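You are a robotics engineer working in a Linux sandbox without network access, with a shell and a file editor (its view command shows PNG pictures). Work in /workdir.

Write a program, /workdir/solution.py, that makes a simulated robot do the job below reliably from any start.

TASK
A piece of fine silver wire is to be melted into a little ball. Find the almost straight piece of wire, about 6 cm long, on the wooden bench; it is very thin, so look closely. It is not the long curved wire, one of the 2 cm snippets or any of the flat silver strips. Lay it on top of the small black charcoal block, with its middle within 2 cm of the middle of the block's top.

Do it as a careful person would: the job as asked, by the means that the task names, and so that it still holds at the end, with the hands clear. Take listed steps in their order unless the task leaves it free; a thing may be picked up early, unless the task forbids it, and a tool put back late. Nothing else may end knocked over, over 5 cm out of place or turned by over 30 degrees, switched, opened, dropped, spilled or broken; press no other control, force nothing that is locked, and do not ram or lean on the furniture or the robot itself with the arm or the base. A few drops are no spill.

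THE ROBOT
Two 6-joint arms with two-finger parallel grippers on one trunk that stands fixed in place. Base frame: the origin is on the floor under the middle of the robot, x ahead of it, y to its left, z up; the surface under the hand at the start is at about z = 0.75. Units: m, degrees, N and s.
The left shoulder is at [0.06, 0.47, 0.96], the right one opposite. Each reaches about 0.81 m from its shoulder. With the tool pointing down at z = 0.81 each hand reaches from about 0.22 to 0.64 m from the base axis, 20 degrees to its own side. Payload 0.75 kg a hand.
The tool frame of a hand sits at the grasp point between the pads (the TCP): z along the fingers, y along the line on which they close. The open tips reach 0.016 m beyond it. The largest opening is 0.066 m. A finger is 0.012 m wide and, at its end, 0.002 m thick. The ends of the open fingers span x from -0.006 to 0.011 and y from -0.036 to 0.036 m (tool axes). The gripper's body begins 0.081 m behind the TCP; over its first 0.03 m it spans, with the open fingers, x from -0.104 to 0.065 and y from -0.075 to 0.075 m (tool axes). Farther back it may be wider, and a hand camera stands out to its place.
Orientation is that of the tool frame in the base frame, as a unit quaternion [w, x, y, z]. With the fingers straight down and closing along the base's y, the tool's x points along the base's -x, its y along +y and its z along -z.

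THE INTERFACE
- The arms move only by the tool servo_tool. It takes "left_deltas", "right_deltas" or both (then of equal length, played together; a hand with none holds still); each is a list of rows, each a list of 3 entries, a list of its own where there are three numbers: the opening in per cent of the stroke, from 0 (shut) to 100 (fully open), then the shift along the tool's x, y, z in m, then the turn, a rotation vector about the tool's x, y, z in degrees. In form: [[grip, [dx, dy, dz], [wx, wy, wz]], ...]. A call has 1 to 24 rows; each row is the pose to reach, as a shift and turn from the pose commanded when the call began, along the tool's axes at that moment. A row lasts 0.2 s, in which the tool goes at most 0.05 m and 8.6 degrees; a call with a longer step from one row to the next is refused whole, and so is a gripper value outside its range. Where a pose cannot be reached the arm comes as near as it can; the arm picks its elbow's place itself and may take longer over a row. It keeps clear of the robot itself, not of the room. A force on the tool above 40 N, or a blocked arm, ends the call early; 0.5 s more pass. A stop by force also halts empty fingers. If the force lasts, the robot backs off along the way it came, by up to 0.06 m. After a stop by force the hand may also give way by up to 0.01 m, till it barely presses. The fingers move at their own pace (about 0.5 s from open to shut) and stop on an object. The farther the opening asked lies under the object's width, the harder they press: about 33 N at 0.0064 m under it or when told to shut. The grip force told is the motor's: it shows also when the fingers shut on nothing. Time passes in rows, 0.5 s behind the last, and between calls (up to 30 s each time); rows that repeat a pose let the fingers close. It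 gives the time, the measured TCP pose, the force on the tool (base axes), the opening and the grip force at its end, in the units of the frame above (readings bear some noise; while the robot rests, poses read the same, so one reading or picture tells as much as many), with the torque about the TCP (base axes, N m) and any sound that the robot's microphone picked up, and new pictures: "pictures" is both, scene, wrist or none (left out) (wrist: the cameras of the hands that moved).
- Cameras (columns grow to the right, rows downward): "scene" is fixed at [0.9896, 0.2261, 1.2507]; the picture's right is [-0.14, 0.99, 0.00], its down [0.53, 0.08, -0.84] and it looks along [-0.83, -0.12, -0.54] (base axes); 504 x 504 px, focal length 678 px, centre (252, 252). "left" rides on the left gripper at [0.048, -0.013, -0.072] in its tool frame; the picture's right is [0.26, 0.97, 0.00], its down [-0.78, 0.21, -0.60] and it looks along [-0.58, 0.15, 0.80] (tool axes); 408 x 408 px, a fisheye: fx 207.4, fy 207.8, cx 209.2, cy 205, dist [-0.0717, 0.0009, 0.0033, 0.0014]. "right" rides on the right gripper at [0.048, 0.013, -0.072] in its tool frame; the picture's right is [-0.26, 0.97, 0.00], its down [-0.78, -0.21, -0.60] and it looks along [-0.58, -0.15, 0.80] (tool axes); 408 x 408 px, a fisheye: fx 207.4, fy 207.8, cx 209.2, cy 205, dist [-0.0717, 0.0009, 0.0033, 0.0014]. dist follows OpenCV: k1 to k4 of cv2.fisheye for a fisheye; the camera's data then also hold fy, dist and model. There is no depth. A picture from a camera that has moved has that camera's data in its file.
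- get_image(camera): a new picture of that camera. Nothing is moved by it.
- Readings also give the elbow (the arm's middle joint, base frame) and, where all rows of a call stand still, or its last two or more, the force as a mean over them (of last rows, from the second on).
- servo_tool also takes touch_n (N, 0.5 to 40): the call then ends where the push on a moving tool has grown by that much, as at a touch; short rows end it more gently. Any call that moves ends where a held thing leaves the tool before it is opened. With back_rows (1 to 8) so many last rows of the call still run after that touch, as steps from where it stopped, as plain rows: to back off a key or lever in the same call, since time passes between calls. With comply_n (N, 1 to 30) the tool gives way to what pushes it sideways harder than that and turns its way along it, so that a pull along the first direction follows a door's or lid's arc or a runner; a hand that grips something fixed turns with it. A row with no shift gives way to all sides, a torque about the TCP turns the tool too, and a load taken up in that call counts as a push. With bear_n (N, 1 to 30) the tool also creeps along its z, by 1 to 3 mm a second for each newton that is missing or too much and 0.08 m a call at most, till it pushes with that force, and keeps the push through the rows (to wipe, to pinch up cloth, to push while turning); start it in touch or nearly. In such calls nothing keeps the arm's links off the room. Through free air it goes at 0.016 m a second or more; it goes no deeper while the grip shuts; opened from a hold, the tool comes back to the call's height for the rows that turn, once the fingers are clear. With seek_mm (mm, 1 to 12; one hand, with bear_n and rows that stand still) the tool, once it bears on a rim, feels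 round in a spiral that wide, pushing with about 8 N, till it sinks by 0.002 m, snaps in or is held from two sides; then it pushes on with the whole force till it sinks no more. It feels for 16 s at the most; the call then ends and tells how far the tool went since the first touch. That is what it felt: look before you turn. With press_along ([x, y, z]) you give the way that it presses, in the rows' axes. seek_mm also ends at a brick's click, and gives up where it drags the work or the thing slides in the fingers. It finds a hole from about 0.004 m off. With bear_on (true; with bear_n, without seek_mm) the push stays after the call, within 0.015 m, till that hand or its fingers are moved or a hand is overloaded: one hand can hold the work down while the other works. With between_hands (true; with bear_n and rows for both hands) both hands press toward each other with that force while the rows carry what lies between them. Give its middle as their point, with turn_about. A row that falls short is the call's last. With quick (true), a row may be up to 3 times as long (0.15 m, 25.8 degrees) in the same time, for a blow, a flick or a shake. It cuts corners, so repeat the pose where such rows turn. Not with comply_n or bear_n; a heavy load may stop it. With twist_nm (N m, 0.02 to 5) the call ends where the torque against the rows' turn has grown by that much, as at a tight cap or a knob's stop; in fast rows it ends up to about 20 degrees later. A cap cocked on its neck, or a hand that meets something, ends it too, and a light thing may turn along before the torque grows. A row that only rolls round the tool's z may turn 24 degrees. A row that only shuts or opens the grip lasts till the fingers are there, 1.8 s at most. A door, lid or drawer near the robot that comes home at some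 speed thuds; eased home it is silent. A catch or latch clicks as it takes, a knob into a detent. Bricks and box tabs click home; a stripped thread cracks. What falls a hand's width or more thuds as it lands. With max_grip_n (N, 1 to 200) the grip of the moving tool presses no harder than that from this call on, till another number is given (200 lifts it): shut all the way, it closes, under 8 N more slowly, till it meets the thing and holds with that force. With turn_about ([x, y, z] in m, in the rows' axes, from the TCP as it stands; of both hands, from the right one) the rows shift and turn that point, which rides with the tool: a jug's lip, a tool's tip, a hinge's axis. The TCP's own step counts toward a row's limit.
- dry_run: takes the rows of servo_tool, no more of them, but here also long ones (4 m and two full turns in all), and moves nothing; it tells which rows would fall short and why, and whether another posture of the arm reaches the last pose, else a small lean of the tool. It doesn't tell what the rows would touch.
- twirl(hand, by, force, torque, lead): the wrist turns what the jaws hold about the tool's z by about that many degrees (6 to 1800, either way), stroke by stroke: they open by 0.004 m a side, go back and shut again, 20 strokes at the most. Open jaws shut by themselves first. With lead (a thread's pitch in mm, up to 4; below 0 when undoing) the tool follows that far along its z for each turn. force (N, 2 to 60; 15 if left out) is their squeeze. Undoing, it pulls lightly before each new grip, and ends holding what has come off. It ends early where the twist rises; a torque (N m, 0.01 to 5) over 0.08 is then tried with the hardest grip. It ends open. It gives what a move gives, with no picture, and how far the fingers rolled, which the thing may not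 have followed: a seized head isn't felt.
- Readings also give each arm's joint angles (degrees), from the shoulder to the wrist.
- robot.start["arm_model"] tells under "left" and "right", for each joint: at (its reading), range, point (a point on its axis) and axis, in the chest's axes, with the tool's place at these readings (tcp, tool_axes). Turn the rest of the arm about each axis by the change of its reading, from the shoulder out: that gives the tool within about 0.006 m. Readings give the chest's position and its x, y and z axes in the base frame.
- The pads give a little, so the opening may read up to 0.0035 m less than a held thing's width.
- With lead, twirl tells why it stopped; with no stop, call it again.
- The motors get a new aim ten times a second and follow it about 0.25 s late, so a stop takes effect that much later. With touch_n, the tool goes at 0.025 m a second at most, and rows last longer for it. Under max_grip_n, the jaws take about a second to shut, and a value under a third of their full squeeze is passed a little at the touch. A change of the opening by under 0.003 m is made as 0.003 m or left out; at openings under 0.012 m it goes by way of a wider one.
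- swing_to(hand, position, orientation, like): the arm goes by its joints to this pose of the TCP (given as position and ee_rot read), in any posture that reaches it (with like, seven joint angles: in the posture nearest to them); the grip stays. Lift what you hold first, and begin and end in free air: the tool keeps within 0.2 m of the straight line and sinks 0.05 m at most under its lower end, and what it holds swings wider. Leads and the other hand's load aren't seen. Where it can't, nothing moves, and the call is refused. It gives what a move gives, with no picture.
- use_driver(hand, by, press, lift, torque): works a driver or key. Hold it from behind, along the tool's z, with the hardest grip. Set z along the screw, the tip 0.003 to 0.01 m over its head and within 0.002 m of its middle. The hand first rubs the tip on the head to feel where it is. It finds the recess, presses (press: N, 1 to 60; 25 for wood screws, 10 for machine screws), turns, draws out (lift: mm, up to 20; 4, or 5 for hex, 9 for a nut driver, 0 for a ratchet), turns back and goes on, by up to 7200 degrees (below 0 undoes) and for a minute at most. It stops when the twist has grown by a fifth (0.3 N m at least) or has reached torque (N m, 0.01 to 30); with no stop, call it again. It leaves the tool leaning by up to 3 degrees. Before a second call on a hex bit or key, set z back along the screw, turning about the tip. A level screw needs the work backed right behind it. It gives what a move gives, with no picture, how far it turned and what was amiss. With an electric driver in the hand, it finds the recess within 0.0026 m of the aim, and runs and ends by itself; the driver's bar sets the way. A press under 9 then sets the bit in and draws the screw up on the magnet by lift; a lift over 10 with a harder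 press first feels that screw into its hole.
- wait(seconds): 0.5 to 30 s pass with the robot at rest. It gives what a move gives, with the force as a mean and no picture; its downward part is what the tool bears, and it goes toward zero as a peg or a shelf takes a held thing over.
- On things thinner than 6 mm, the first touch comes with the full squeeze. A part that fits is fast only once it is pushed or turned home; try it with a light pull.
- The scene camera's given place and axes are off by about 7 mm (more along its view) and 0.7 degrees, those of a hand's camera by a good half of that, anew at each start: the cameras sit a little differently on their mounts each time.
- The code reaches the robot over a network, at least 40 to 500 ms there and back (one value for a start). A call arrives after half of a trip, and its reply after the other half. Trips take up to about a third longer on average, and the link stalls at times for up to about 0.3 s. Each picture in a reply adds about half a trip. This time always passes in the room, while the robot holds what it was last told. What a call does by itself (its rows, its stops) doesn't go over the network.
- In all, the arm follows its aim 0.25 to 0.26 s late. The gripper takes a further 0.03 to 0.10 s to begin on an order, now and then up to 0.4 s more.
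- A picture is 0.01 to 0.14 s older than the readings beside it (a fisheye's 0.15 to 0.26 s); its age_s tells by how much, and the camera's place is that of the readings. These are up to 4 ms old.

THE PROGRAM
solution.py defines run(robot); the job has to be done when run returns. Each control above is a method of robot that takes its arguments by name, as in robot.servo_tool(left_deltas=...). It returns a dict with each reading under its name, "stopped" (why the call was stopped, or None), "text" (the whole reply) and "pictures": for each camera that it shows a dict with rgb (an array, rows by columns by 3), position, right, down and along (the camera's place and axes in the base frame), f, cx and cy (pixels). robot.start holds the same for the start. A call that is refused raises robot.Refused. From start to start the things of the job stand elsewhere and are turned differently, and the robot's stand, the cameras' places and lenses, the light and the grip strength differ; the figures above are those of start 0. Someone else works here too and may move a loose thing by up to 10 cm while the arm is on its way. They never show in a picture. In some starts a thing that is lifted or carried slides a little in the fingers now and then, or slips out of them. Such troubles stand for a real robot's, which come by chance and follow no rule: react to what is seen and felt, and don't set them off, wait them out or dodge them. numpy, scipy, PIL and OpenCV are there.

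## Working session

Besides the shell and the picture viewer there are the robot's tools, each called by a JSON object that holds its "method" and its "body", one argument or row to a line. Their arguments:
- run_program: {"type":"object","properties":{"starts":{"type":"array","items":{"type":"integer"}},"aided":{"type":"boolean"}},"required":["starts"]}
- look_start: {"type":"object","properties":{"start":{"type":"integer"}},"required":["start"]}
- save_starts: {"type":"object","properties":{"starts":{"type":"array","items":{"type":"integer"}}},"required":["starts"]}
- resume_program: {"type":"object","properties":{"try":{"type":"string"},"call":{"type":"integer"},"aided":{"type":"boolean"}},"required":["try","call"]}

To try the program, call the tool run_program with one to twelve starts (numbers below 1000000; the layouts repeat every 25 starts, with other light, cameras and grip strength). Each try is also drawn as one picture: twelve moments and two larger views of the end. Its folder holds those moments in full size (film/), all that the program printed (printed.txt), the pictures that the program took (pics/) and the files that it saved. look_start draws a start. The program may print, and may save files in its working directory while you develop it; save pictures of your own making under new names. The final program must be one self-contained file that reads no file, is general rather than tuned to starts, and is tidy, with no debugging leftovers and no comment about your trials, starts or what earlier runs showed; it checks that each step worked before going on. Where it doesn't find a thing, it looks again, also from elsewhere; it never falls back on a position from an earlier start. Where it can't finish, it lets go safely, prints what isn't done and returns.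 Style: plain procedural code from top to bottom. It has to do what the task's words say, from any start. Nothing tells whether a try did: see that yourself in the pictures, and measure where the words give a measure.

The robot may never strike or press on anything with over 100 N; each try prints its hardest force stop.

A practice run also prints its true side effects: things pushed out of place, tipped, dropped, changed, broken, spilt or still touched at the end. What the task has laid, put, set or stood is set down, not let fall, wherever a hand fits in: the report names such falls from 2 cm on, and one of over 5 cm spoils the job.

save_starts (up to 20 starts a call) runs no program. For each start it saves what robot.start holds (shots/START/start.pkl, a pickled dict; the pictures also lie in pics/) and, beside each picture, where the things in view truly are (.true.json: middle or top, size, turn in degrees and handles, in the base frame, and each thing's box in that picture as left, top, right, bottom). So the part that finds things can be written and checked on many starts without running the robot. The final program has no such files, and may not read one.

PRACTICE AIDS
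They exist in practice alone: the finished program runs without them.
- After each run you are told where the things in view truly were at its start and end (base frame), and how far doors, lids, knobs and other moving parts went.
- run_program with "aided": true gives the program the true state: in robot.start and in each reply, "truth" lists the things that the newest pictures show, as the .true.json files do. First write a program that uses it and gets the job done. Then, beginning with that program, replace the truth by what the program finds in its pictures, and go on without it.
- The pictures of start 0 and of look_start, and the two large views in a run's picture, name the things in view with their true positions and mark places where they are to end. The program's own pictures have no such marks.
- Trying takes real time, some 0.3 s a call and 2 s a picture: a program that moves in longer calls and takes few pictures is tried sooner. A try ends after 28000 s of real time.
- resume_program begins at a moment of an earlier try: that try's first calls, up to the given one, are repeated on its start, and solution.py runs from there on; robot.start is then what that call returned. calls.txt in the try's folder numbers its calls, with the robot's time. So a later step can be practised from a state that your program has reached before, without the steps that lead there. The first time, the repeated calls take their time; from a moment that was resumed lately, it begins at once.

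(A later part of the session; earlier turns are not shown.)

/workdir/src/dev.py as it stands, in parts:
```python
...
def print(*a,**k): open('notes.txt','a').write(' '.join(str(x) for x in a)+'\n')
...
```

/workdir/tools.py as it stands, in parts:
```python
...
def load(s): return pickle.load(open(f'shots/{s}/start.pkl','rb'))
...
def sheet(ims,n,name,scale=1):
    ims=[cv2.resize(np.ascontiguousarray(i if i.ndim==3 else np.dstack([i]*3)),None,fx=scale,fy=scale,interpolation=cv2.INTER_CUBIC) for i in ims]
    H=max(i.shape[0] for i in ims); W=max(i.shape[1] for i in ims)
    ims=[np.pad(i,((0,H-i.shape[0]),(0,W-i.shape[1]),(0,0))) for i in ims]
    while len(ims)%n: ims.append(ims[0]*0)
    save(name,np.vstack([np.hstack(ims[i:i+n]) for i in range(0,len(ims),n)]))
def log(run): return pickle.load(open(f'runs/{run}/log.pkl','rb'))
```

```bash
cd /workdir; cat src/job.py src/tail.py; cat lab.py
```

```text
# ---------------------------------------------------------------- moving about and looking

OPEN, SPREAD, AJAR, SHUT = 100, 52, 22, 0
HOVER = 0.033
SURVEY = [(0.42, 0.05, 0.94, -45, 10), (0.58, 0.13, 0.94, -30, 15), (0.47, 0.24, 0.94, -30, -5),
          (0.52, 0.18, 0.86, -10, -5), (0.47, 0.07, 0.86, -40, 0), (0.37, 0.0, 0.86, -45, -10),
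          (0.36, 0.1, 0.86, -110, 0), (0.37, 0.19, 0.86, 0, -10)]


def crossing(tip, axes, height):
    """Poses on a level, straight way from above the fingertips to above the goal."""
    here, first, last = tip_pose()[0], joints(), joints_for(tip, axes)
    count = int(np.ceil(max(np.linalg.norm((tip - here)[:2]) / 0.06, np.abs(last - first)[3:].max() / 45, 1)))
    return [(level(here + share * (tip - here), height), arm['twist'] @ forward(first + share * (last - first))[1])
            for share in np.linspace(0, 1, count + 1)]


def travel(robot, tip, axes, grip):
    """Up, across and down to the goal; over the torch where the way would pass too close to it."""
    here, turned = tip_pose()
    way = crossing(tip, axes, max(here[2], tip[2]))
    if min(clearance(*pose) for pose in way) < min(0.012, clearance(here, turned), clearance(tip, axes)) - 0.004:
        way = crossing(tip, axes, max(here[2], tip[2], 0.93))
    way = way[int(way[0][0][2] - here[2] < 0.03 and len(way) < 3):len(way) - int(way[-1][0][2] - tip[2] < 0.02)]
    return all(go(robot, *pose, grip, hold=0) for pose in way) and go(robot, tip, axes, grip, hold=2)


def look(robot, reaches=(14, 5, 3)):
    """A picture from the hand. Its fit to the bench's grain also tells where the hand truly is."""
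    view = make_view(robot.get_image(camera='left')['pictures']['left'])
    position, axes = read_pose(arm['reply'])
    tip, at, aim = position + axes @ arm['tip'], view['at'], view['axes']
    view['clear'] = clear_of_fingers(view, tip, axes, arm['reply']['left_finger_gap'])
    view['at'], view['axes'] = tip + arm['shift'] + arm['twist'] @ (at - tip), arm['twist'] @ aim
    view = register(view, bench['grain'], reaches) or register(view, bench['grain'], (35, 12, 5, 3))
    if view:
        arm['twist'] = view['axes'] @ aim.T
        arm['shift'] = view['at'] + arm['twist'] @ (tip - at) - tip
        LOG[-1].update(view=dict(at=view['at'], axes=view['axes']), pose=(position, axes, arm['reply']['left_finger_gap'], arm['tip']))  # dev
    else: note('no registration')  # dev
    return view


def get_ready(robot):
    """Clears the scene camera's view, maps the bench's grain with it and finds the fingertips in the hand's camera."""
    start = robot.start
    arm.update(model=start['arm_model']['left'], chest=np.array(start['chest position']), reply=start,
               command=read_pose(start), grip=OPEN, sag=np.array([0, -0.9, 0, 0, -0.2, 0]),
               tip=np.array([0.004, 0, 0.015]), shift=np.zeros(3), twist=np.eye(3))
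    position, axes = read_pose(start, 'right')
    aside = axes.T @ (np.array([0.3, -0.38, 1.05]) - position)
    shares = np.linspace(0, 1, int(np.linalg.norm(aside) / 0.045) + 2)[1:]
    robot.servo_tool(right_deltas=[[OPEN, list(aside * share), [0, 0, 0]] for share in shares])
    go(robot, np.array([0.3, 0.45, 1.03]), tool_axes(0), OPEN)
    bench['scene'] = make_view(robot.get_image(camera='scene')['pictures']['scene'])
    bench['grain'] = wood_grain(bench['scene'])
    for x, y, z, heading, lean in SURVEY[:3]:
        go(robot, np.array([x, y, z]), tool_axes(heading, lean), OPEN, hold=3)
        view = make_view(robot.get_image(camera='left')['pictures']['left'])
        position, axes = read_pose(arm['reply'])
        tip, miss = find_fingertips(dict(view, at=axes.T @ (view['at'] - position), axes=axes.T @ view['axes']))
        note('tips', np.round(tip * 1000, 1), round(miss, 1))  # dev
        if miss < 2.5:
            arm['tip'] = tip
            return
    raise Stuck("the fingertips were not found in the hand's camera")


def survey(robot, offset):
    """Looks over the bench from above, and finds its edge, the torch, the block and all that shines."""
    views = []
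    for x, y, z, heading, lean in SURVEY:
        pose = np.array([x, y, z]) + offset, tool_axes(heading + 500 * offset[1], lean)
        if z < 0.9 and views and 'torch' not in bench:
            bench['torch'] = find_torch(views + [bench['scene']])
        if (z > 0.9 or 'torch' in bench) and clearance(*pose) > 0.015 and travel(robot, *pose, OPEN):
            views += filter(None, [look(robot, (25, 10, 4))])
    if len(views) < 3:
        raise Stuck("the hand's camera does not recognise the bench")
    grains = [wood_grain(view) for view in views + [bench['scene']]]
    seen = sum(grain[1] for grain in grains)
    bench['grain'] = sum(grain[0] for grain in grains) / np.maximum(seen, 1), np.minimum(seen, 1)
    bench.update(edge=find_edge(views), torch=find_torch(views), block=find_block(views), shiny=find_shiny(views))
    on_bench, block = depth(MAP) > 0.006, bench['block']
    bulky = find_bulky(views) & on_bench & ~beside_block(block, 0.02)
    bench['tall'] = cv2.dilate(solid(bulky, 7), disc(25))
    bench['thick'] = (solid(bulky, 7) > 0) | beside_block(block, 0.002)
    bench['things'] = np.maximum(find_small(bench['shiny']) * on_bench * ~beside_block(block, 0.01), bulky | bench['thick'])
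    note('survey', len(views), 'block', mm(block['at']), block['heading'], round(block['score'], 2), 'torch', mm(bench['torch']), 'edge', mm(bench['edge']['at'][0]))  # dev


def measure_wire(view, guess, reach, swing, others):
    """The wire near its guessed place and heading, leaving out the lines that belong to other things."""
    def lines(points):
        return np.where(read_map(others, points) > 0.5, np.float32(0.25), thin_lines(view, points))

    wires = find_wires(lines, guess['at'], reach, guess['heading'] + np.arange(-swing, swing + 1, 2.5), 0.0005)
    wire = max(wires, key=lambda wire: wire['score'] - 3 * np.linalg.norm(wire['at'] - guess['at']))
    return find_wires(lines, wire['at'], 0.003, wire['heading'] + np.arange(-1.5, 2, 1), 0.0005)[0]


def look_at_wire(robot, wire, hold, others, reach=0.02, swing=25):
    """Hovers over the wire with the hand turned for this hold, and measures it."""
    tip = hold['tip'] + 0.008 * unit(bearing(-hold['axes'][:, 0]))
    view = travel(robot, level(tip, BENCH_Z + HOVER), hold['axes'], hold['grip']) and look(robot)
    found = measure_wire(view, wire, reach, swing, others) if view else dict(wire, score=0)
    note('  look', mm(found['at'][:2]), round(found['heading']), found['side'], 'score %.2f' % found['score'], 'miss', mm([(found['at'] - wire['at']) @ unit(wire['heading']), (found['at'] - wire['at']) @ unit(wire['heading'] + 90)]), round(found['heading'] - wire['heading']), 'truth', wire_truth())  # dev
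    return found


def search_wire(robot):
    """Surveys the bench and looks closely at the likeliest lines, from other places too till one is the wire."""
    for offset in ([0, 0, 0], [-0.03, -0.05, 0], [0.01, 0.05, 0]):
        survey(robot, np.array(offset))
        guesses = find_wires(lambda points: shiny_lines(bench['shiny'], points), level([0.44, 0.09]), 0.25,
                             np.arange(-90, 90, 2.5), 0.001)
        note('guesses', *['%.2f%s' % (g['score'], mm(g['at'][:2])) for g in guesses[:4]])  # dev
        best = dict(score=0.95)
        for guess in guesses[:4]:
            things = bench['things'] * ~beside_wire(guess, 0.003)
            hold = pressing_hold(guess, must_lean(guess['at']))
            if guess['score'] + 0.75 < best['score'] or hold['strain'] > 8 or depth(guess['at']) < 0:
                continue
            wire = look_at_wire(robot, guess, hold, things, 0.008, 5)
            if wire['score'] > 0.35 and wire['score'] + guess['score'] > best['score']:
                best = dict(score=wire['score'] + guess['score'], wire=wire, things=things * ~beside_wire(wire, 0.003))
        if 'wire' in best:
            bench['things'] = best['things']
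            return best['wire']
    raise Stuck('the short wire was not found on the bench')


# ---------------------------------------------------------------- sliding the wire to the edge

def pressing_hold(wire, leaning, along=None, turning=0):
    """The easiest pose that presses on the wire: with spread fingers, or with shut ones on one spot."""
    spread = not leaning and along is None
    tip = arc(wire, [-SPAN, SPAN]).mean(0) if spread else arc(wire, along or 0)
    outward = wire['heading'] + 180 * (unit(wire['heading']) @ (tip - shoulder_place()) < 0)
    holds = []
    for heading in (wire['heading'] + 90, wire['heading'] - 90):
        for lean in (10, 16, 22, 28, 34) if leaning else (0,):
            axes = tool_axes(heading, lean, outward)
            cost = max(strain(tip, tool_axes(heading + change, lean, outward)) for change in (0, turning)) + lean / 30
            change = np.linalg.norm(rotation(axes @ tip_pose()[1].T))
            holds.append(dict(tip=tip + 0.001 * UP, axes=axes, grip=SPREAD if spread else SHUT, strain=cost + 0.15 * change))
    return min(holds, key=lambda hold: hold['strain'])


def overhang(wire):
    """How far the wire's end stands out over the edge, and the wire's heading in over the bench."""
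    skew = wrap(wire['heading'] - bench['edge']['heading'], 180)
    return WIRE_LENGTH / 2 - depth(wire['at']) / max(np.cos(np.radians(skew)), 0.1), bench['edge']['heading'] + skew


def next_hold(wire):
    """What to do next with the wire: a hold and the steps (x, y, heading) to slide it by, or none to pick it up."""
    out, inward = overhang(wire)
    skew, start = abs(inward - bench['edge']['heading']), np.r_[wire['at'][:2], wire['heading']]
    inner = np.sign(unit(wire['heading']) @ unit(inward))
    if skew < 22 and out > 0.0125:
        tip = arc(wire, inner * (out - WIRE_LENGTH / 2 - 0.012))
        return dict(tip=tip, axes=tool_axes(inward + 180, 15), grip=AJAR, steps=[])
    if skew < 18 and out > -0.012:
        shift = (out - 0.017) * unit(inward)
        return dict(pressing_hold(wire, False, inner * 0.012), steps=[start + shift * share for share in (0.5, 1)])
    if depth(arc(wire, [-SPAN, SPAN])).min() < 0.006:
        shift = 0.012 * unit(bench['edge']['heading'])
        return dict(pressing_hold(wire, False, inner * 0.008), steps=[start + shift, start + 2 * shift])
    route = route_from(wire)
    leaning = must_lean(level(route[0]))
    route[:, 2] = start[2] if leaning else route[:, 2]
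    pace = np.abs(np.diff(route[:, :3], axis=0, prepend=route[:1, :3]))
    effort = np.cumsum(np.maximum(np.hypot(*pace[:, :2].T) / 0.045, pace[:, 2] / 35) * np.interp(route[:, 3], [3, 10], [1, 1.6]))
    last = max(np.searchsorted(effort, 1) - 1, 1)
    switch = [k for k in range(4, last) if must_lean(level(route[k])) != leaning]
    last = min([last] + [k + 2 for k in switch])
    count = int(np.ceil(effort[last] * 3.6)) or 1
    steps = [route[round(last * (k + 1) / count), :3] for k in range(count)]
    return dict(pressing_hold(wire, leaning, turning=steps[-1][2] - start[2]), steps=steps)


def slide(robot, wire, hold):
    """One stroke: lands on the wire, slides it by the hold's steps and lifts off. Gives where the wire should be."""
    landed = touch_down(robot, hold['tip'], hold['axes'], hold['grip'])
    rest, (tip, axes) = slack(), tip_pose()
    note('stroke grip', hold['grip'], 'tool', round(bearing(-axes[:, 0])), 'lean', round(np.degrees(np.arccos(-axes[2, 2]))), 'r %.3f' % stretch(tip), 'land', landed, mm([(tip - hold['tip']) @ unit(wire['heading']), (tip - hold['tip']) @ unit(wire['heading'] + 90), tip[2] - BENCH_Z]), 'to', mm(hold['steps'][-1][:2]), round(hold['steps'][-1][2]), 'n', len(hold['steps']))  # dev
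    if landed and abs((tip - hold['tip']) @ unit(wire['heading'] + 90)) < 0.0045:
        spins = [turn(np.radians(step[2] - wire['heading']) * UP) for step in hold['steps']]
        drag(robot, [(level(step) + spin @ (tip - wire['at']), spin @ hold['axes']) for step, spin in zip(hold['steps'], spins)])
        end, turned = tip_pose()
        spin = rotation(turned @ axes.T)[2] * (hold['grip'] == SPREAD)
        wire = dict(wire, at=level(end + turn(spin * UP) @ (wire['at'] - tip)), heading=wire['heading'] + np.degrees(spin))
    lift_off(robot, rest)
    return wire


def slide_to_edge(robot, wire):
    """Stroke by stroke, with a look before each, till the wire's end can be taken. None if the wire is lost."""
    plan_routes()
    pickle.dump({k: v for k, v in bench.items() if k in ('things', 'thick', 'edge', 'torch', 'block', 'shiny')}, open('bench%d.pkl' % len(LOG), 'wb'))  # dev
    for _ in range(45):
        hold = next_hold(wire)
        found = look_at_wire(robot, wire, hold, bench['things'])
        if found['score'] < 0.3:
            aside = dict(hold, tip=hold['tip'] + 0.01 * unit(wire['heading']), grip=OPEN if hold['steps'] else AJAR)
            found = look_at_wire(robot, wire, aside, bench['things'], 0.05, 60)
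            if found['score'] < 0.3:
                return None
        wire, hold = found, next_hold(found)
        tip, axes = tip_pose()
        if np.linalg.norm(rotation(hold['axes'] @ axes.T)) < 0.45 and np.linalg.norm((hold['tip'] - tip)[:2]) < 0.035:
            if not hold['steps']:
                return wire
            wire = slide(robot, wire, hold)
    raise Stuck('the wire could not be slid to the edge')


# ---------------------------------------------------------------- picking it up and laying it down

def wire_in_hand(robot, held):
    """Looks for the wire between the fingers, and gives its middle and direction in tool axes; None if it is gone."""
    view = look(robot)
    tip, axes = tip_pose()
    guess = dict(at=tip + axes @ held['middle'], heading=bearing(axes @ held['along']))
    wire = measure_wire(view, guess, 0.012, 15, np.zeros(MAP.shape[:2])) if view else dict(score=0)
    note('  in hand %.2f' % wire['score'], view and mm(axes.T @ (wire['at'] - guess['at'])), view and round(wire['heading'] - guess['heading']), wire_truth())  # dev
    if wire['score'] > 0.25:
        return dict(middle=axes.T @ (wire['at'] - tip), along=axes.T @ unit(wire['heading']))
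    return None


def pick_up(robot, wire):
    """Takes the wire by the end that stands out, lifts it and brings it in over the bench."""
    hold, inward = next_hold(wire), overhang(wire)[1]
    settle(robot, joints_for(hold['tip'] + 0.008 * UP, hold['axes']), AJAR, step=0.008)
    if not settle(robot, joints_for(hold['tip'] - 0.006 * UP, hold['axes']), AJAR, step=0.004):
        travel(robot, hold['tip'] + HOVER * UP, hold['axes'], AJAR)
        return None
    play(robot, [(SHUT,) + arm['command']] * 3, max_grip_n=GRIP_FORCE)
    tip, axes = tip_pose()
    held = dict(middle=axes.T @ (wire['at'] - tip), along=axes.T @ unit(inward))
    note('gripped', mm(tip - hold['tip']), 'gap', arm['reply']['left_finger_gap'], arm['reply']['left_finger_force'], 'overhang', mm(overhang(wire)[0]), wire_truth())  # dev
    go(robot, tip + 0.02 * UP, axes, SHUT, step=0.005)
    go(robot, level(tip + 0.05 * unit(inward), BENCH_Z + HOVER), axes, SHUT, step=0.012, hold=2)
    return wire_in_hand(robot, held)


def laying_pose(held, block):
    """The easiest pose that holds the wire level, its middle over the block's and the fingertips just above the top."""
    along = held['along']
    down = np.array([0, 0, 1]) - along[2] * along
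    down /= np.linalg.norm(down)
    upright = np.array([along, np.cross(-down, along), -down])
    poses = []
    for heading in range(-180, 180, 15):
        for roll in range(-32, 33, 8):
            for pitch in (0, 10):
                axes = turn(np.radians(heading) * UP) @ turn([0, np.radians(pitch), 0]) @ turn([np.radians(roll), 0, 0]) @ upright
                tip = level(block['at'] - axes @ held['middle'], BENCH_Z + BLOCK[2] + 0.004)
                poses.append((strain(tip, axes) + abs(roll) / 40 + pitch / 20, tip, axes))
    note('lay strain %.1f' % min(p[0] for p in poses))  # dev
    return min(poses, key=lambda pose: pose[0])[1:]


def lay_down(robot, held):
    """Carries the wire low to the block, sees that the block is still there, and lets go just above its top."""
    tip, axes = laying_pose(held, bench['block'])
    here = tip_pose()[0]
    travel(robot, level(here + 0.03 * unit(0), BENCH_Z + HOVER), axes, SHUT)
    held = wire_in_hand(robot, held) or held
    travel(robot, level(tip, BENCH_Z + HOVER + 0.005), axes, SHUT)
    view = look(robot)
    block = find_block([view])
    note('block', mm(block['at'] - bench['block']['at']), round(block['score'], 2), 'tool', round(bearing(-axes[:, 0])), round(np.degrees(np.arccos(-axes[2, 2]))), wire_truth())  # dev
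    settle(robot, joints_for(tip, axes), SHUT, step=0.004)
    note('down', mm(tip_pose()[0] - tip), wire_truth())  # dev
    play(robot, [(AJAR,) + arm['command']] * 4)
    go(robot, tip + 0.03 * UP, axes, AJAR, step=0.005)
    go(robot, tip + 0.035 * UP, axes, OPEN, hold=2)
    look(robot)
    note('laid', wire_truth(), mm(truth_of('charcoal block')['centre']))  # dev
    go(robot, tip + 0.08 * UP, axes, OPEN, hold=2)
    look(robot)


GRIP_FORCE = 3


def run(robot):
    try:
        get_ready(robot)
        for _ in range(3):
            wire = slide_to_edge(robot, search_wire(robot))
            held = wire and pick_up(robot, wire)
            if held:
                lay_down(robot, held)
                break
    except Stuck as reason:
        print('Not done:', reason)
        note('Not done:', reason)  # dev


import pickle, time
LOG=[]
def note(*a): open('notes.txt','a').write(' '.join(str(x) for x in a)+'\n')
def mm(v): return np.round(np.array(v)*1000).astype(int).tolist()
def truth_of(name):
    for r in LOG[::-1]:
        for t in r.get('truth',[]):
            if t['name']==name: return t
def wire_truth():
    t=truth_of('short silver wire')
    return (mm(t['centre']),t.get('yaw'),t.get('tilt')) if t else None
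class Spy:
    def __init__(s,robot): s.r=robot; s.start=robot.start; s.Refused=robot.Refused; LOG.append(robot.start)
    def __getattr__(s,n):
        def f(**k):
            r=getattr(s.r,n)(**k); LOG.append(r)
            if r.get('stopped'): note('STOPPED',len(LOG)-1,r['stopped'][:70])
            return r
        return f
real_run=run
def run(robot):
    try: real_run(Spy(robot))
    finally:
        pickle.dump(LOG,open('log.pkl','wb'))
import pickle,numpy as np,cv2,time,glob,sys
for f in ('head','cam','find'): exec(open(f'src/{f}.py').read())
from tools import sheet,save
def views_of(run):
    L=pickle.load(open(f'runs/{run}/log.pkl','rb')); out=[]
    T={}
    for r in L:
        for t in r.get('truth',[]): T.setdefault(t['name'],t)
    scene=make_view([r for r in L[1:] if 'scene' in r.get('pictures',{})][0]['pictures']['scene'])
    for r in L:
        if 'view' in r:
            v=make_view(r['pictures']['left']); v['raw']=(v['at'],v['axes']); p,R,g,t=r['pose']; v['clear']=clear_of_fingers(v,p+R@t,R,g); v.update(r['view']); v['pose']=r.get('pose'); out.append(v)
    return scene,out,T
def ortho(v,img=None,z=0.75,box=np.s_[20:480,130:560]):
    return sample(v,v['rgb'] if img is None else img,MAP[box]+[0,0,z-0.75],cv2.INTER_CUBIC)[::-1,::-1]
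for f in ('arm','plan'): exec(open(f'src/{f}.py').read())
def set_arm(run):
    r=pickle.load(open(f'runs/{run}/log.pkl','rb'))[0]
    arm.update(model=r['arm_model']['left'],chest=np.array(r['chest position']),shift=np.zeros(3),twist=np.eye(3),tip=np.array([0.004,0,0.015]))
def draw_plan(wire,route,box=np.s_[30:430,150:530]):
    im=(np.dstack([bench['things'],bench['things'],np.maximum(bench['thick'],0.35*must_lean(MAP))])*255).astype('u1').copy()
    px=lambda p:(int(round((p[1]+.25)*1000)),int(round((p[0]-.2)*1000)))
    for x,y,h,c in route[::4]:
        p=level([x,y]); cv2.line(im,px(p-.029*unit(h)),px(p+.029*unit(h)),(0,200,0) if c<15 else (255,0,0),1)
    return im[box][::-1,::-1]
```

```bash
cd /workdir; ls runs | tail -20; ls runs/041_start3; cat runs/041_start3/notes.txt; cat tools.py | head -60
```

```text
037_start7
038_start3
038_start53
038_start57
038_start7
039_start3
039_start53
040_start0
040_start1
040_start10
040_start11
040_start12
040_start13
040_start14
040_start4
040_start5
040_start6
040_start8
040_start9
041_start3
bench179.pkl
bench49.pkl
calls.txt
film
film.png
log.pkl
notes.txt
pics
printed.txt
solution.py
tips [10.2  0.7  7.2] 1.7
survey 8 block [615, 102, 750] 0 0.51 torch [582, -69, 750] edge 248
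guesses 0.87[341, -1] 0.48[253, 52] 0.44[321, 287] 0.40[624, 109]
  look [342, -3] -66 1 score 0.85 miss [3, 0] 2 truth ([345, -5, 750], -90.0, 0)
  look [343, -4] -65 1 score 0.81 miss [1, 0] 0 truth ([345, -5, 750], -90.0, 0)
stroke grip 52 tool 25 lean 1 r 0.555 land True [1, 1, 2] to [299, -3] -66 n 4
  look [297, -2] -69 1 score 0.86 miss [-1, -1] -2 truth ([301, -4, 750], -91.0, 0)
stroke grip 52 tool 22 lean 0 r 0.530 land True [0, 1, 2] to [285, -3] -32 n 4
  look [283, 0] -35 1 score 0.64 miss [-4, 3] -3 truth ([287, -2, 750], -58.0, 0)
stroke grip 52 tool -125 lean 1 r 0.520 land True [1, -1, 2] to [277, 0] 0 n 4
  look [280, 2] -3 1 score 0.75 miss [4, 3] -3 truth ([282, 0, 750], -27.0, 0)
stroke grip 0 tool -93 lean 0 r 0.519 land True [-1, 1, 2] to [260, 4] -3 n 2
no registration
  look [263, 5] -3 1 score 0.00 miss [0, 0] 0 truth ([265, 3, 750], -26.0, 0)
no registration
  look [263, 5] -3 1 score 0.00 miss [0, 0] 0 truth ([265, 3, 750], -26.0, 0)
survey 8 block [615, 102, 750] 0 0.52 torch [583, -68, 750] edge 248
guesses 0.53[272, 4] 0.49[377, 239] 0.39[585, 162] 0.37[640, 95]
  look [272, 5] -2 1 score 0.51 miss [0, 1] -2 truth ([265, 3, 750], -26.0, 0)
  look [378, 231] -93 -1 score 0.19 miss [8, 1] -3 truth ([265, 3, 750], -26.0, 0)
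  look [585, 163] -83 1 score 0.19 miss [-1, 1] 0 truth ([265, 3, 750], -26.0, 0)
  look [641, 90] -43 1 score 0.03 miss [4, -3] -3 truth ([265, 3, 750], -26.0, 0)
  look [272, 5] -1 1 score 0.53 miss [0, 0] 0 truth ([265, 3, 750], -26.0, 0)
stroke grip 0 tool -91 lean 1 r 0.517 land True [3, -1, 2] to [260, 5] -1 n 2
no registration
  look [264, 7] -1 1 score 0.00 miss [0, 0] 0 truth ([257, 6, 750], -26.0, 1)
no registration
  look [264, 7] -1 1 score 0.00 miss [0, 0] 0 truth ([257, 6, 750], -26.0, 1)
survey 8 block [616, 99, 750] 0 0.52 torch [583, -68, 750] edge 248
guesses 0.40[254, 36] 0.37[582, -46] 0.36[377, 243] 0.34[385, 287]
  look [254, 35] -84 -1 score -0.02 miss [1, 0] 6 truth ([257, 6, 750], -26.0, 1)
  look [380, 238] -84 -1 score 0.11 miss [5, 3] 0 truth ([257, 6, 750], -26.0, 1)
no registration
  look [385, 287] -2 -1 score 0.00 miss [0, 0] 0 truth ([257, 6, 750], -26.0, 1)
survey 8 block [615, 99, 750] 0 0.5 torch [585, -66, 750] edge 248
guesses 0.49[412, 204] 0.42[378, 236] 0.39[636, 100] 0.36[466, 280]
  look [410, 205] 48 1 score 0.10 miss [-1, 2] 6 truth ([257, 6, 750], -26.0, 1)
  look [378, 228] -94 -1 score 0.20 miss [8, 0] -4 truth ([257, 6, 750], -26.0, 1)
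  look [636, 100] -46 -1 score 0.04 miss [0, 0] -3 truth ([257, 6, 750], -26.0, 1)
  look [469, 276] -54 -1 score 0.05 miss [6, 0] 0 truth ([257, 6, 750], -26.0, 1)
survey 8 block [610, 104, 750] 0 0.55 torch [585, -71, 750] edge 248
guesses 0.42[407, 278] 0.41[254, 66] 0.40[378, 228] 0.39[488, 178]
  look [413, 281] -3 -1 score 0.06 miss [5, 4] 0 truth ([257, 6, 750], -26.0, 1)
  look [252, 67] -86 1 score 0.14 miss [-1, -2] 4 truth ([257, 6, 750], -26.0, 1)
  look [377, 229] 86 1 score 0.17 miss [1, 1] -2 truth ([257, 6, 750], -26.0, 1)
  look [489, 172] 90 1 score 0.25 miss [-5, -1] 2 truth ([257, 6, 750], -26.0, 1)
Not done: the short wire was not found on the bench
import json,pickle,numpy as np,cv2
def truth(s):
    out={}
    for c in ['scene','left','right']:
        for t in json.load(open(f'shots/{s}/pics/000_{c}.true.json'))['things']:
            out.setdefault(t['name'],t)
    return out
def load(s): return pickle.load(open(f'shots/{s}/start.pkl','rb'))
def save(n,rgb): cv2.imwrite(n,np.ascontiguousarray(rgb[...,::-1]) if rgb.ndim==3 else rgb)
def project(p,P):
    P=np.asarray(P,float); d=P-p['position']
    x=d@p['right']; y=d@p['down']; z=d@p['along']
    if p.get('model')=='fisheye':
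        r=np.hypot(x,y)+1e-12; th=np.arctan2(r,z); k=p['dist']; t2=th*th
        td=th*(1+t2*(k[0]+t2*(k[1]+t2*(k[2]+t2*k[3]))))
        return p['cx']+p['f']*td*x/r, p['cy']+p['fy']*td*y/r
    return p['cx']+p['f']*x/z, p['cy']+p.get('fy',p['f'])*y/z
def top(p,x0,x1,y0,y1,res,z=0.75):
    X,Y=np.meshgrid(np.arange(x1,x0,-res),np.arange(y1,y0,-res),indexing='ij')
    u,v=project(p,np.dstack([X,Y,X*0+z]))
    return cv2.remap(p['rgb'],(u-.5).astype('f4'),(v-.5).astype('f4'),cv2.INTER_CUBIC)
def sheet(ims,n,name,scale=1):
    ims=[cv2.resize(np.ascontiguousarray(i if i.ndim==3 else np.dstack([i]*3)),None,fx=scale,fy=scale,interpolation=cv2.INTER_CUBIC) for i in ims]
    H=max(i.shape[0] for i in ims); W=max(i.shape[1] for i in ims)
    ims=[np.pad(i,((0,H-i.shape[0]),(0,W-i.shape[1]),(0,0))) for i in ims]
    while len(ims)%n: ims.append(ims[0]*0)
    save(name,np.vstack([np.hstack(ims[i:i+n]) for i in range(0,len(ims),n)]))
def log(run): return pickle.load(open(f'runs/{run}/log.pkl','rb'))
```

```bash
cd /workdir; cat > t1.py <<'E'
exec(open('lab.py').read())
L=pickle.load(open('runs/041_start3/log.pkl','rb'))
ims=[]
for i,r in enumerate(L):
    if 'left' in r.get('pictures',{}) and 100<i<145:
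        print(i,'view' in r, r.get('left_position'))
        ims.append(r['pictures']['left']['rgb'])
    elif 100<i<135: print(i, np.round(r['left_position'],3), r['left_joint angles'], r['stopped'], r['left_contact_force'])
sheet(ims[:6],3,'t.png')
E
python3 t1.py
```

```text
101 [ 0.292 -0.004  0.767] [64.2, 49.0, 0.0, 69.9, -0.8, 61.3, -30.1] None [-5.3, 10.2, 11.7]
102 [ 0.292 -0.004  0.767] [64.2, 49.1, 0.0, 69.8, -0.8, 61.3, -30.1] None [-4.7, 9.1, 11.1]
103 [ 0.282 -0.     0.767] [65.0, 47.9, 0.0, 72.1, -0.9, 60.8, -28.6] None [13.5, -17.9, 10.7]
104 [ 0.275 -0.002  0.767] [65.8, 47.4, 0.0, 73.3, -1.0, 59.7, -27.7] None [14.0, -14.3, 11.7]
105 [ 0.275 -0.002  0.767] [65.9, 47.4, 0.0, 73.2, -1.1, 59.8, -27.6] None [-3.2, 5.6, 9.2]
106 [ 0.276 -0.004  0.777] [65.8, 46.3, 0.0, 73.2, -0.9, 60.1, -27.6] None [7.7, -19.2, -6.5]
107 [ 0.277 -0.002  0.796] [65.7, 44.2, 0.0, 73.2, -1.1, 62.1, -27.7] None [4.0, -5.9, -7.4]
108 [0.255 0.002 0.798] [66.0, 43.7, 0.0, 73.9, 3.7, 65.0, -59.8] None [8.5, -17.5, -6.7]
109 [0.237 0.007 0.8  ] [66.0, 42.9, 0.0, 75.3, 8.4, 66.9, -91.5] None [7.0, -15.8, -6.9]
110 [0.222 0.014 0.8  ] [65.5, 42.4, 0.0, 77.0, 13.1, 68.5, -125.0] None [7.3, -18.7, -7.4]
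111 False None
112 [0.234 0.014 0.799] [64.3, 43.7, 0.0, 74.9, 12.6, 70.0, -125.6] None [-9.8, 17.4, 2.8]
113 False None
114 [0.229 0.018 0.958] [64.8, 31.9, 0.0, 64.1, 11.6, 91.7, -120.3] None [-0.4, 1.7, -8.2]
115 [0.277 0.019 0.953] [60.8, 33.4, 0.0, 61.9, 8.8, 88.9, -91.0] None [-9.8, 18.0, -3.4]
116 [0.326 0.024 0.956] [57.1, 33.9, 0.0, 60.1, 5.4, 85.1, -60.0] None [-10.5, 14.2, -1.9]
117 [0.377 0.033 0.955] [53.2, 35.3, 0.0, 57.9, 2.3, 81.6, -28.8] None [-13.5, 18.8, -3.3]
118 [0.427 0.046 0.957] [49.6, 36.3, 0.0, 56.2, -1.4, 77.4, 3.6] None [-7.3, 7.1, -0.1]
119 True None
120 [0.427 0.046 0.957] [49.6, 36.3, 0.0, 56.2, -1.4, 77.3, 3.6] None [-7.2, 7.3, -0.5]
121 [0.477 0.076 0.957] [43.9, 39.0, 0.0, 51.5, -1.5, 78.3, 2.7] None [-19.0, 19.2, -4.8]
122 [0.531 0.102 0.955] [38.5, 44.4, 0.0, 42.3, -1.3, 79.9, 2.4] None [-23.9, 19.0, -7.9]
123 [0.58  0.128 0.953] [33.7, 52.5, 0.0, 27.8, -1.3, 84.5, 2.5] None [-28.0, 16.4, -7.4]
124 True None
125 [0.579 0.13  0.945] [33.7, 53.3, 0.0, 27.6, -1.3, 85.3, 2.5] None [-6.9, 3.7, 1.5]
126 [0.55  0.161 0.951] [32.7, 44.0, 0.0, 43.2, -1.4, 84.6, 1.4] None [26.7, -17.6, 4.5]
127 [0.515 0.193 0.957] [31.6, 35.5, 0.0, 57.1, -0.8, 84.4, 0.9] None [21.4, -14.2, 3.7]
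128 [0.475 0.231 0.951] [30.4, 29.4, 0.0, 68.7, -1.1, 86.9, -0.4] None [19.7, -11.7, 1.4]
129 True None
130 [0.475 0.231 0.951] [30.4, 29.3, 0.0, 68.8, -1.1, 86.9, -0.4] None [16.7, -10.8, -1.0]
131 [0.496 0.204 0.952] [31.4, 37.4, 0.0, 54.8, -0.1, 93.2, 10.1] None [-20.5, 13.4, -5.9]
132 [0.526 0.178 0.95 ] [31.6, 51.0, 0.0, 30.1, 1.1, 103.8, 20.6] None [-25.6, 16.5, -7.0]
133 [0.529 0.176 0.869] [31.9, 52.2, 0.0, 43.4, 0.5, 89.8, 20.7] None [7.1, -3.8, 6.5]
134 True None
139 True None
144 True None
```

View /workdir/t.png

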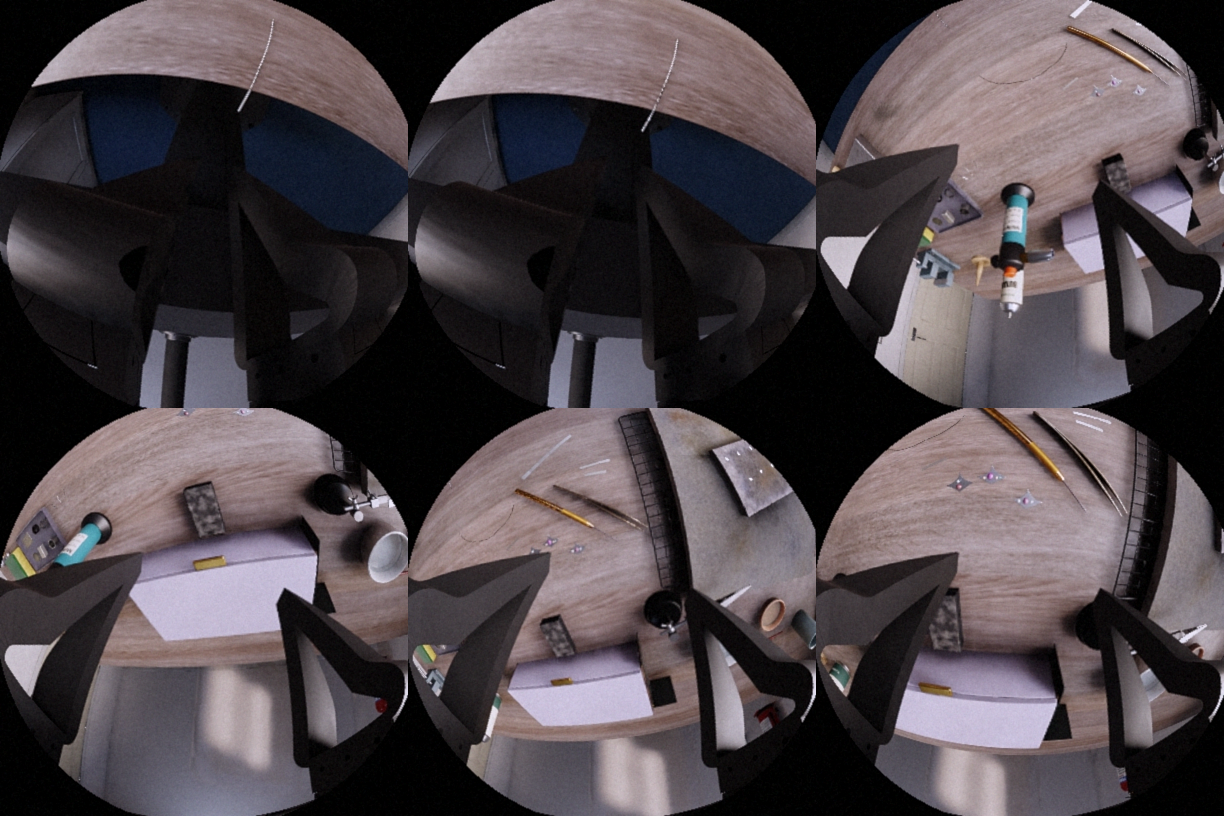

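```bash
cd /workdir; cat > t1.py <<'E'
exec(open('lab.py').read())
L=pickle.load(open('runs/041_start3/log.pkl','rb'))
last=None
for i,r in enumerate(L):
    for t in r.get('truth',[]):
        if t['name']=='charcoal block':
            c=tuple(np.round(t['centre'],3))
            if c!=last: print(i,c,t.get('yaw'),'prev seen',seen if last else None); last=c
            seen=i
for i in range(300,345):
    r=L[i]
    if r.get('left_position') is not None: print(i,np.round(r['left_position'],3),np.round(r['left_ee_rot'],2),r['left_finger_gap'],r['left_contact_force'])
E
python3 t1.py
```

```text
0 (np.float64(0.613), np.float64(0.098), np.float64(0.76)) 179.0 prev seen None
176 (np.float64(0.614), np.float64(0.095), np.float64(0.76)) 178.0 prev seen 175
316 (np.float64(0.609), np.float64(0.1), np.float64(0.76)) 180.0 prev seen 315
300 [0.392 0.162 0.875] [-0.04  0.32  0.95  0.01] 0.0338 [14.1, -14.3, -1.8]
301 [0.424 0.189 0.875] [0.   0.42 0.91 0.01] 0.0338 [14.1, -12.3, -1.5]
302 [0.425 0.187 0.794] [0.   0.42 0.91 0.01] 0.0338 [1.7, -0.9, 5.8]
304 [0.424 0.188 0.797] [-0.    0.42  0.91  0.01] 0.0338 [11.8, -8.6, -7.4]
305 [0.41  0.209 0.799] [0.   0.22 0.98 0.01] 0.0338 [12.6, -11.0, -5.6]
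306 [0.396 0.235 0.798] [0.01 0.01 1.   0.  ] 0.0338 [13.0, -9.5, -5.4]
308 [0.396 0.236 0.799] [0.01 0.01 1.   0.  ] 0.0 [12.4, -9.3, -6.0]
309 [0.441 0.203 0.795] [ 0.04  0.24  0.97 -0.02] 0.0 [-12.5, 8.3, 4.8]
310 [0.486 0.17  0.8  ] [ 0.09  0.45  0.89 -0.02] 0.0 [-14.2, 9.1, 4.1]
311 [0.528 0.141 0.801] [ 0.14  0.64  0.75 -0.  ] 0.0 [-15.6, 9.6, 4.0]
312 [0.572 0.114 0.797] [0.18 0.79 0.58 0.03] 0.0 [-17.5, 10.8, 3.9]
313 [0.616 0.088 0.796] [0.22 0.9  0.38 0.1 ] 0.0 [-24.8, 15.6, 3.7]
315 [0.617 0.087 0.798] [0.22 0.9  0.38 0.1 ] 0.034 [10.8, -7.8, 0.8]
316 [0.594 0.122 0.799] [0.19 0.76 0.62 0.04] 0.034 [22.9, -14.7, -6.2]
317 [0.566 0.16  0.8  ] [ 0.14  0.55  0.83 -0.01] 0.034 [19.3, -12.3, -6.9]
318 [0.541 0.203 0.799] [ 0.09  0.29  0.95 -0.03] 0.034 [18.6, -10.5, -6.6]
319 [0.513 0.245 0.8  ] [ 0.04 -0.    1.   -0.03] 0.034 [15.8, -8.9, -7.0]
320 [0.481 0.29  0.797] [ 0.   -0.29  0.96  0.  ] 0.034 [16.6, -6.8, -6.2]
322 [0.476 0.293 0.955] [ 0.   -0.3   0.96  0.  ] 0.0659 [-1.4, 1.7, -8.7]
323 [0.471 0.238 0.955] [ 0.02 -0.17  0.98 -0.  ] 0.0659 [-15.5, 8.5, -2.9]
324 [0.459 0.19  0.954] [ 0.04 -0.05  1.   -0.01] 0.0659 [-13.7, 11.8, -1.8]
325 [0.448 0.138 0.956] [ 0.06  0.07  1.   -0.01] 0.0659 [-14.7, 13.8, -4.4]
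326 [0.433 0.09  0.956] [ 0.08  0.19  0.98 -0.01] 0.0659 [-14.8, 17.5, -5.7]
328 [0.433 0.09  0.956] [ 0.08  0.19  0.98 -0.01] 0.0659 [-11.9, 13.8, -3.9]
329 [0.47  0.112 0.957] [ 0.09  0.16  0.98 -0.  ] 0.0659 [-17.0, 15.5, -4.6]
330 [0.513 0.138 0.955] [ 0.1   0.12  0.99 -0.01] 0.0659 [-19.8, 15.0, -5.2]
331 [0.554 0.156 0.955] [ 0.12  0.09  0.99 -0.  ] 0.0659 [-22.8, 16.1, -7.0]
332 [0.594 0.18  0.954] [0.14 0.05 0.99 0.  ] 0.0659 [-27.9, 16.2, -7.5]
334 [0.594 0.18  0.954] [0.14 0.05 0.99 0.  ] 0.0659 [-25.4, 14.6, -6.8]
335 [0.562 0.213 0.957] [0.08 0.05 1.   0.  ] 0.0659 [26.0, -14.7, 5.0]
336 [0.524 0.249 0.952] [0.02 0.06 1.   0.01] 0.0659 [20.8, -10.5, 1.5]
337 [0.484 0.286 0.952] [-0.04  0.05  1.    0.01] 0.0659 [19.4, -9.4, 0.7]
339 [0.484 0.286 0.952] [-0.04  0.05  1.    0.01] 0.0659 [18.2, -8.5, 0.9]
340 [0.509 0.256 0.95 ] [-0.04 -0.03  1.    0.01] 0.0659 [-20.5, 10.9, -5.0]
341 [0.534 0.227 0.949] [-0.04 -0.12  0.99  0.  ] 0.0659 [-24.3, 12.1, -6.6]
342 [0.539 0.226 0.872] [-0.04 -0.12  0.99  0.  ] 0.0659 [4.0, -2.8, 5.4]
344 [0.539 0.226 0.872] [-0.04 -0.12  0.99  0.  ] 0.0659 [1.1, -1.2, 4.0]
```

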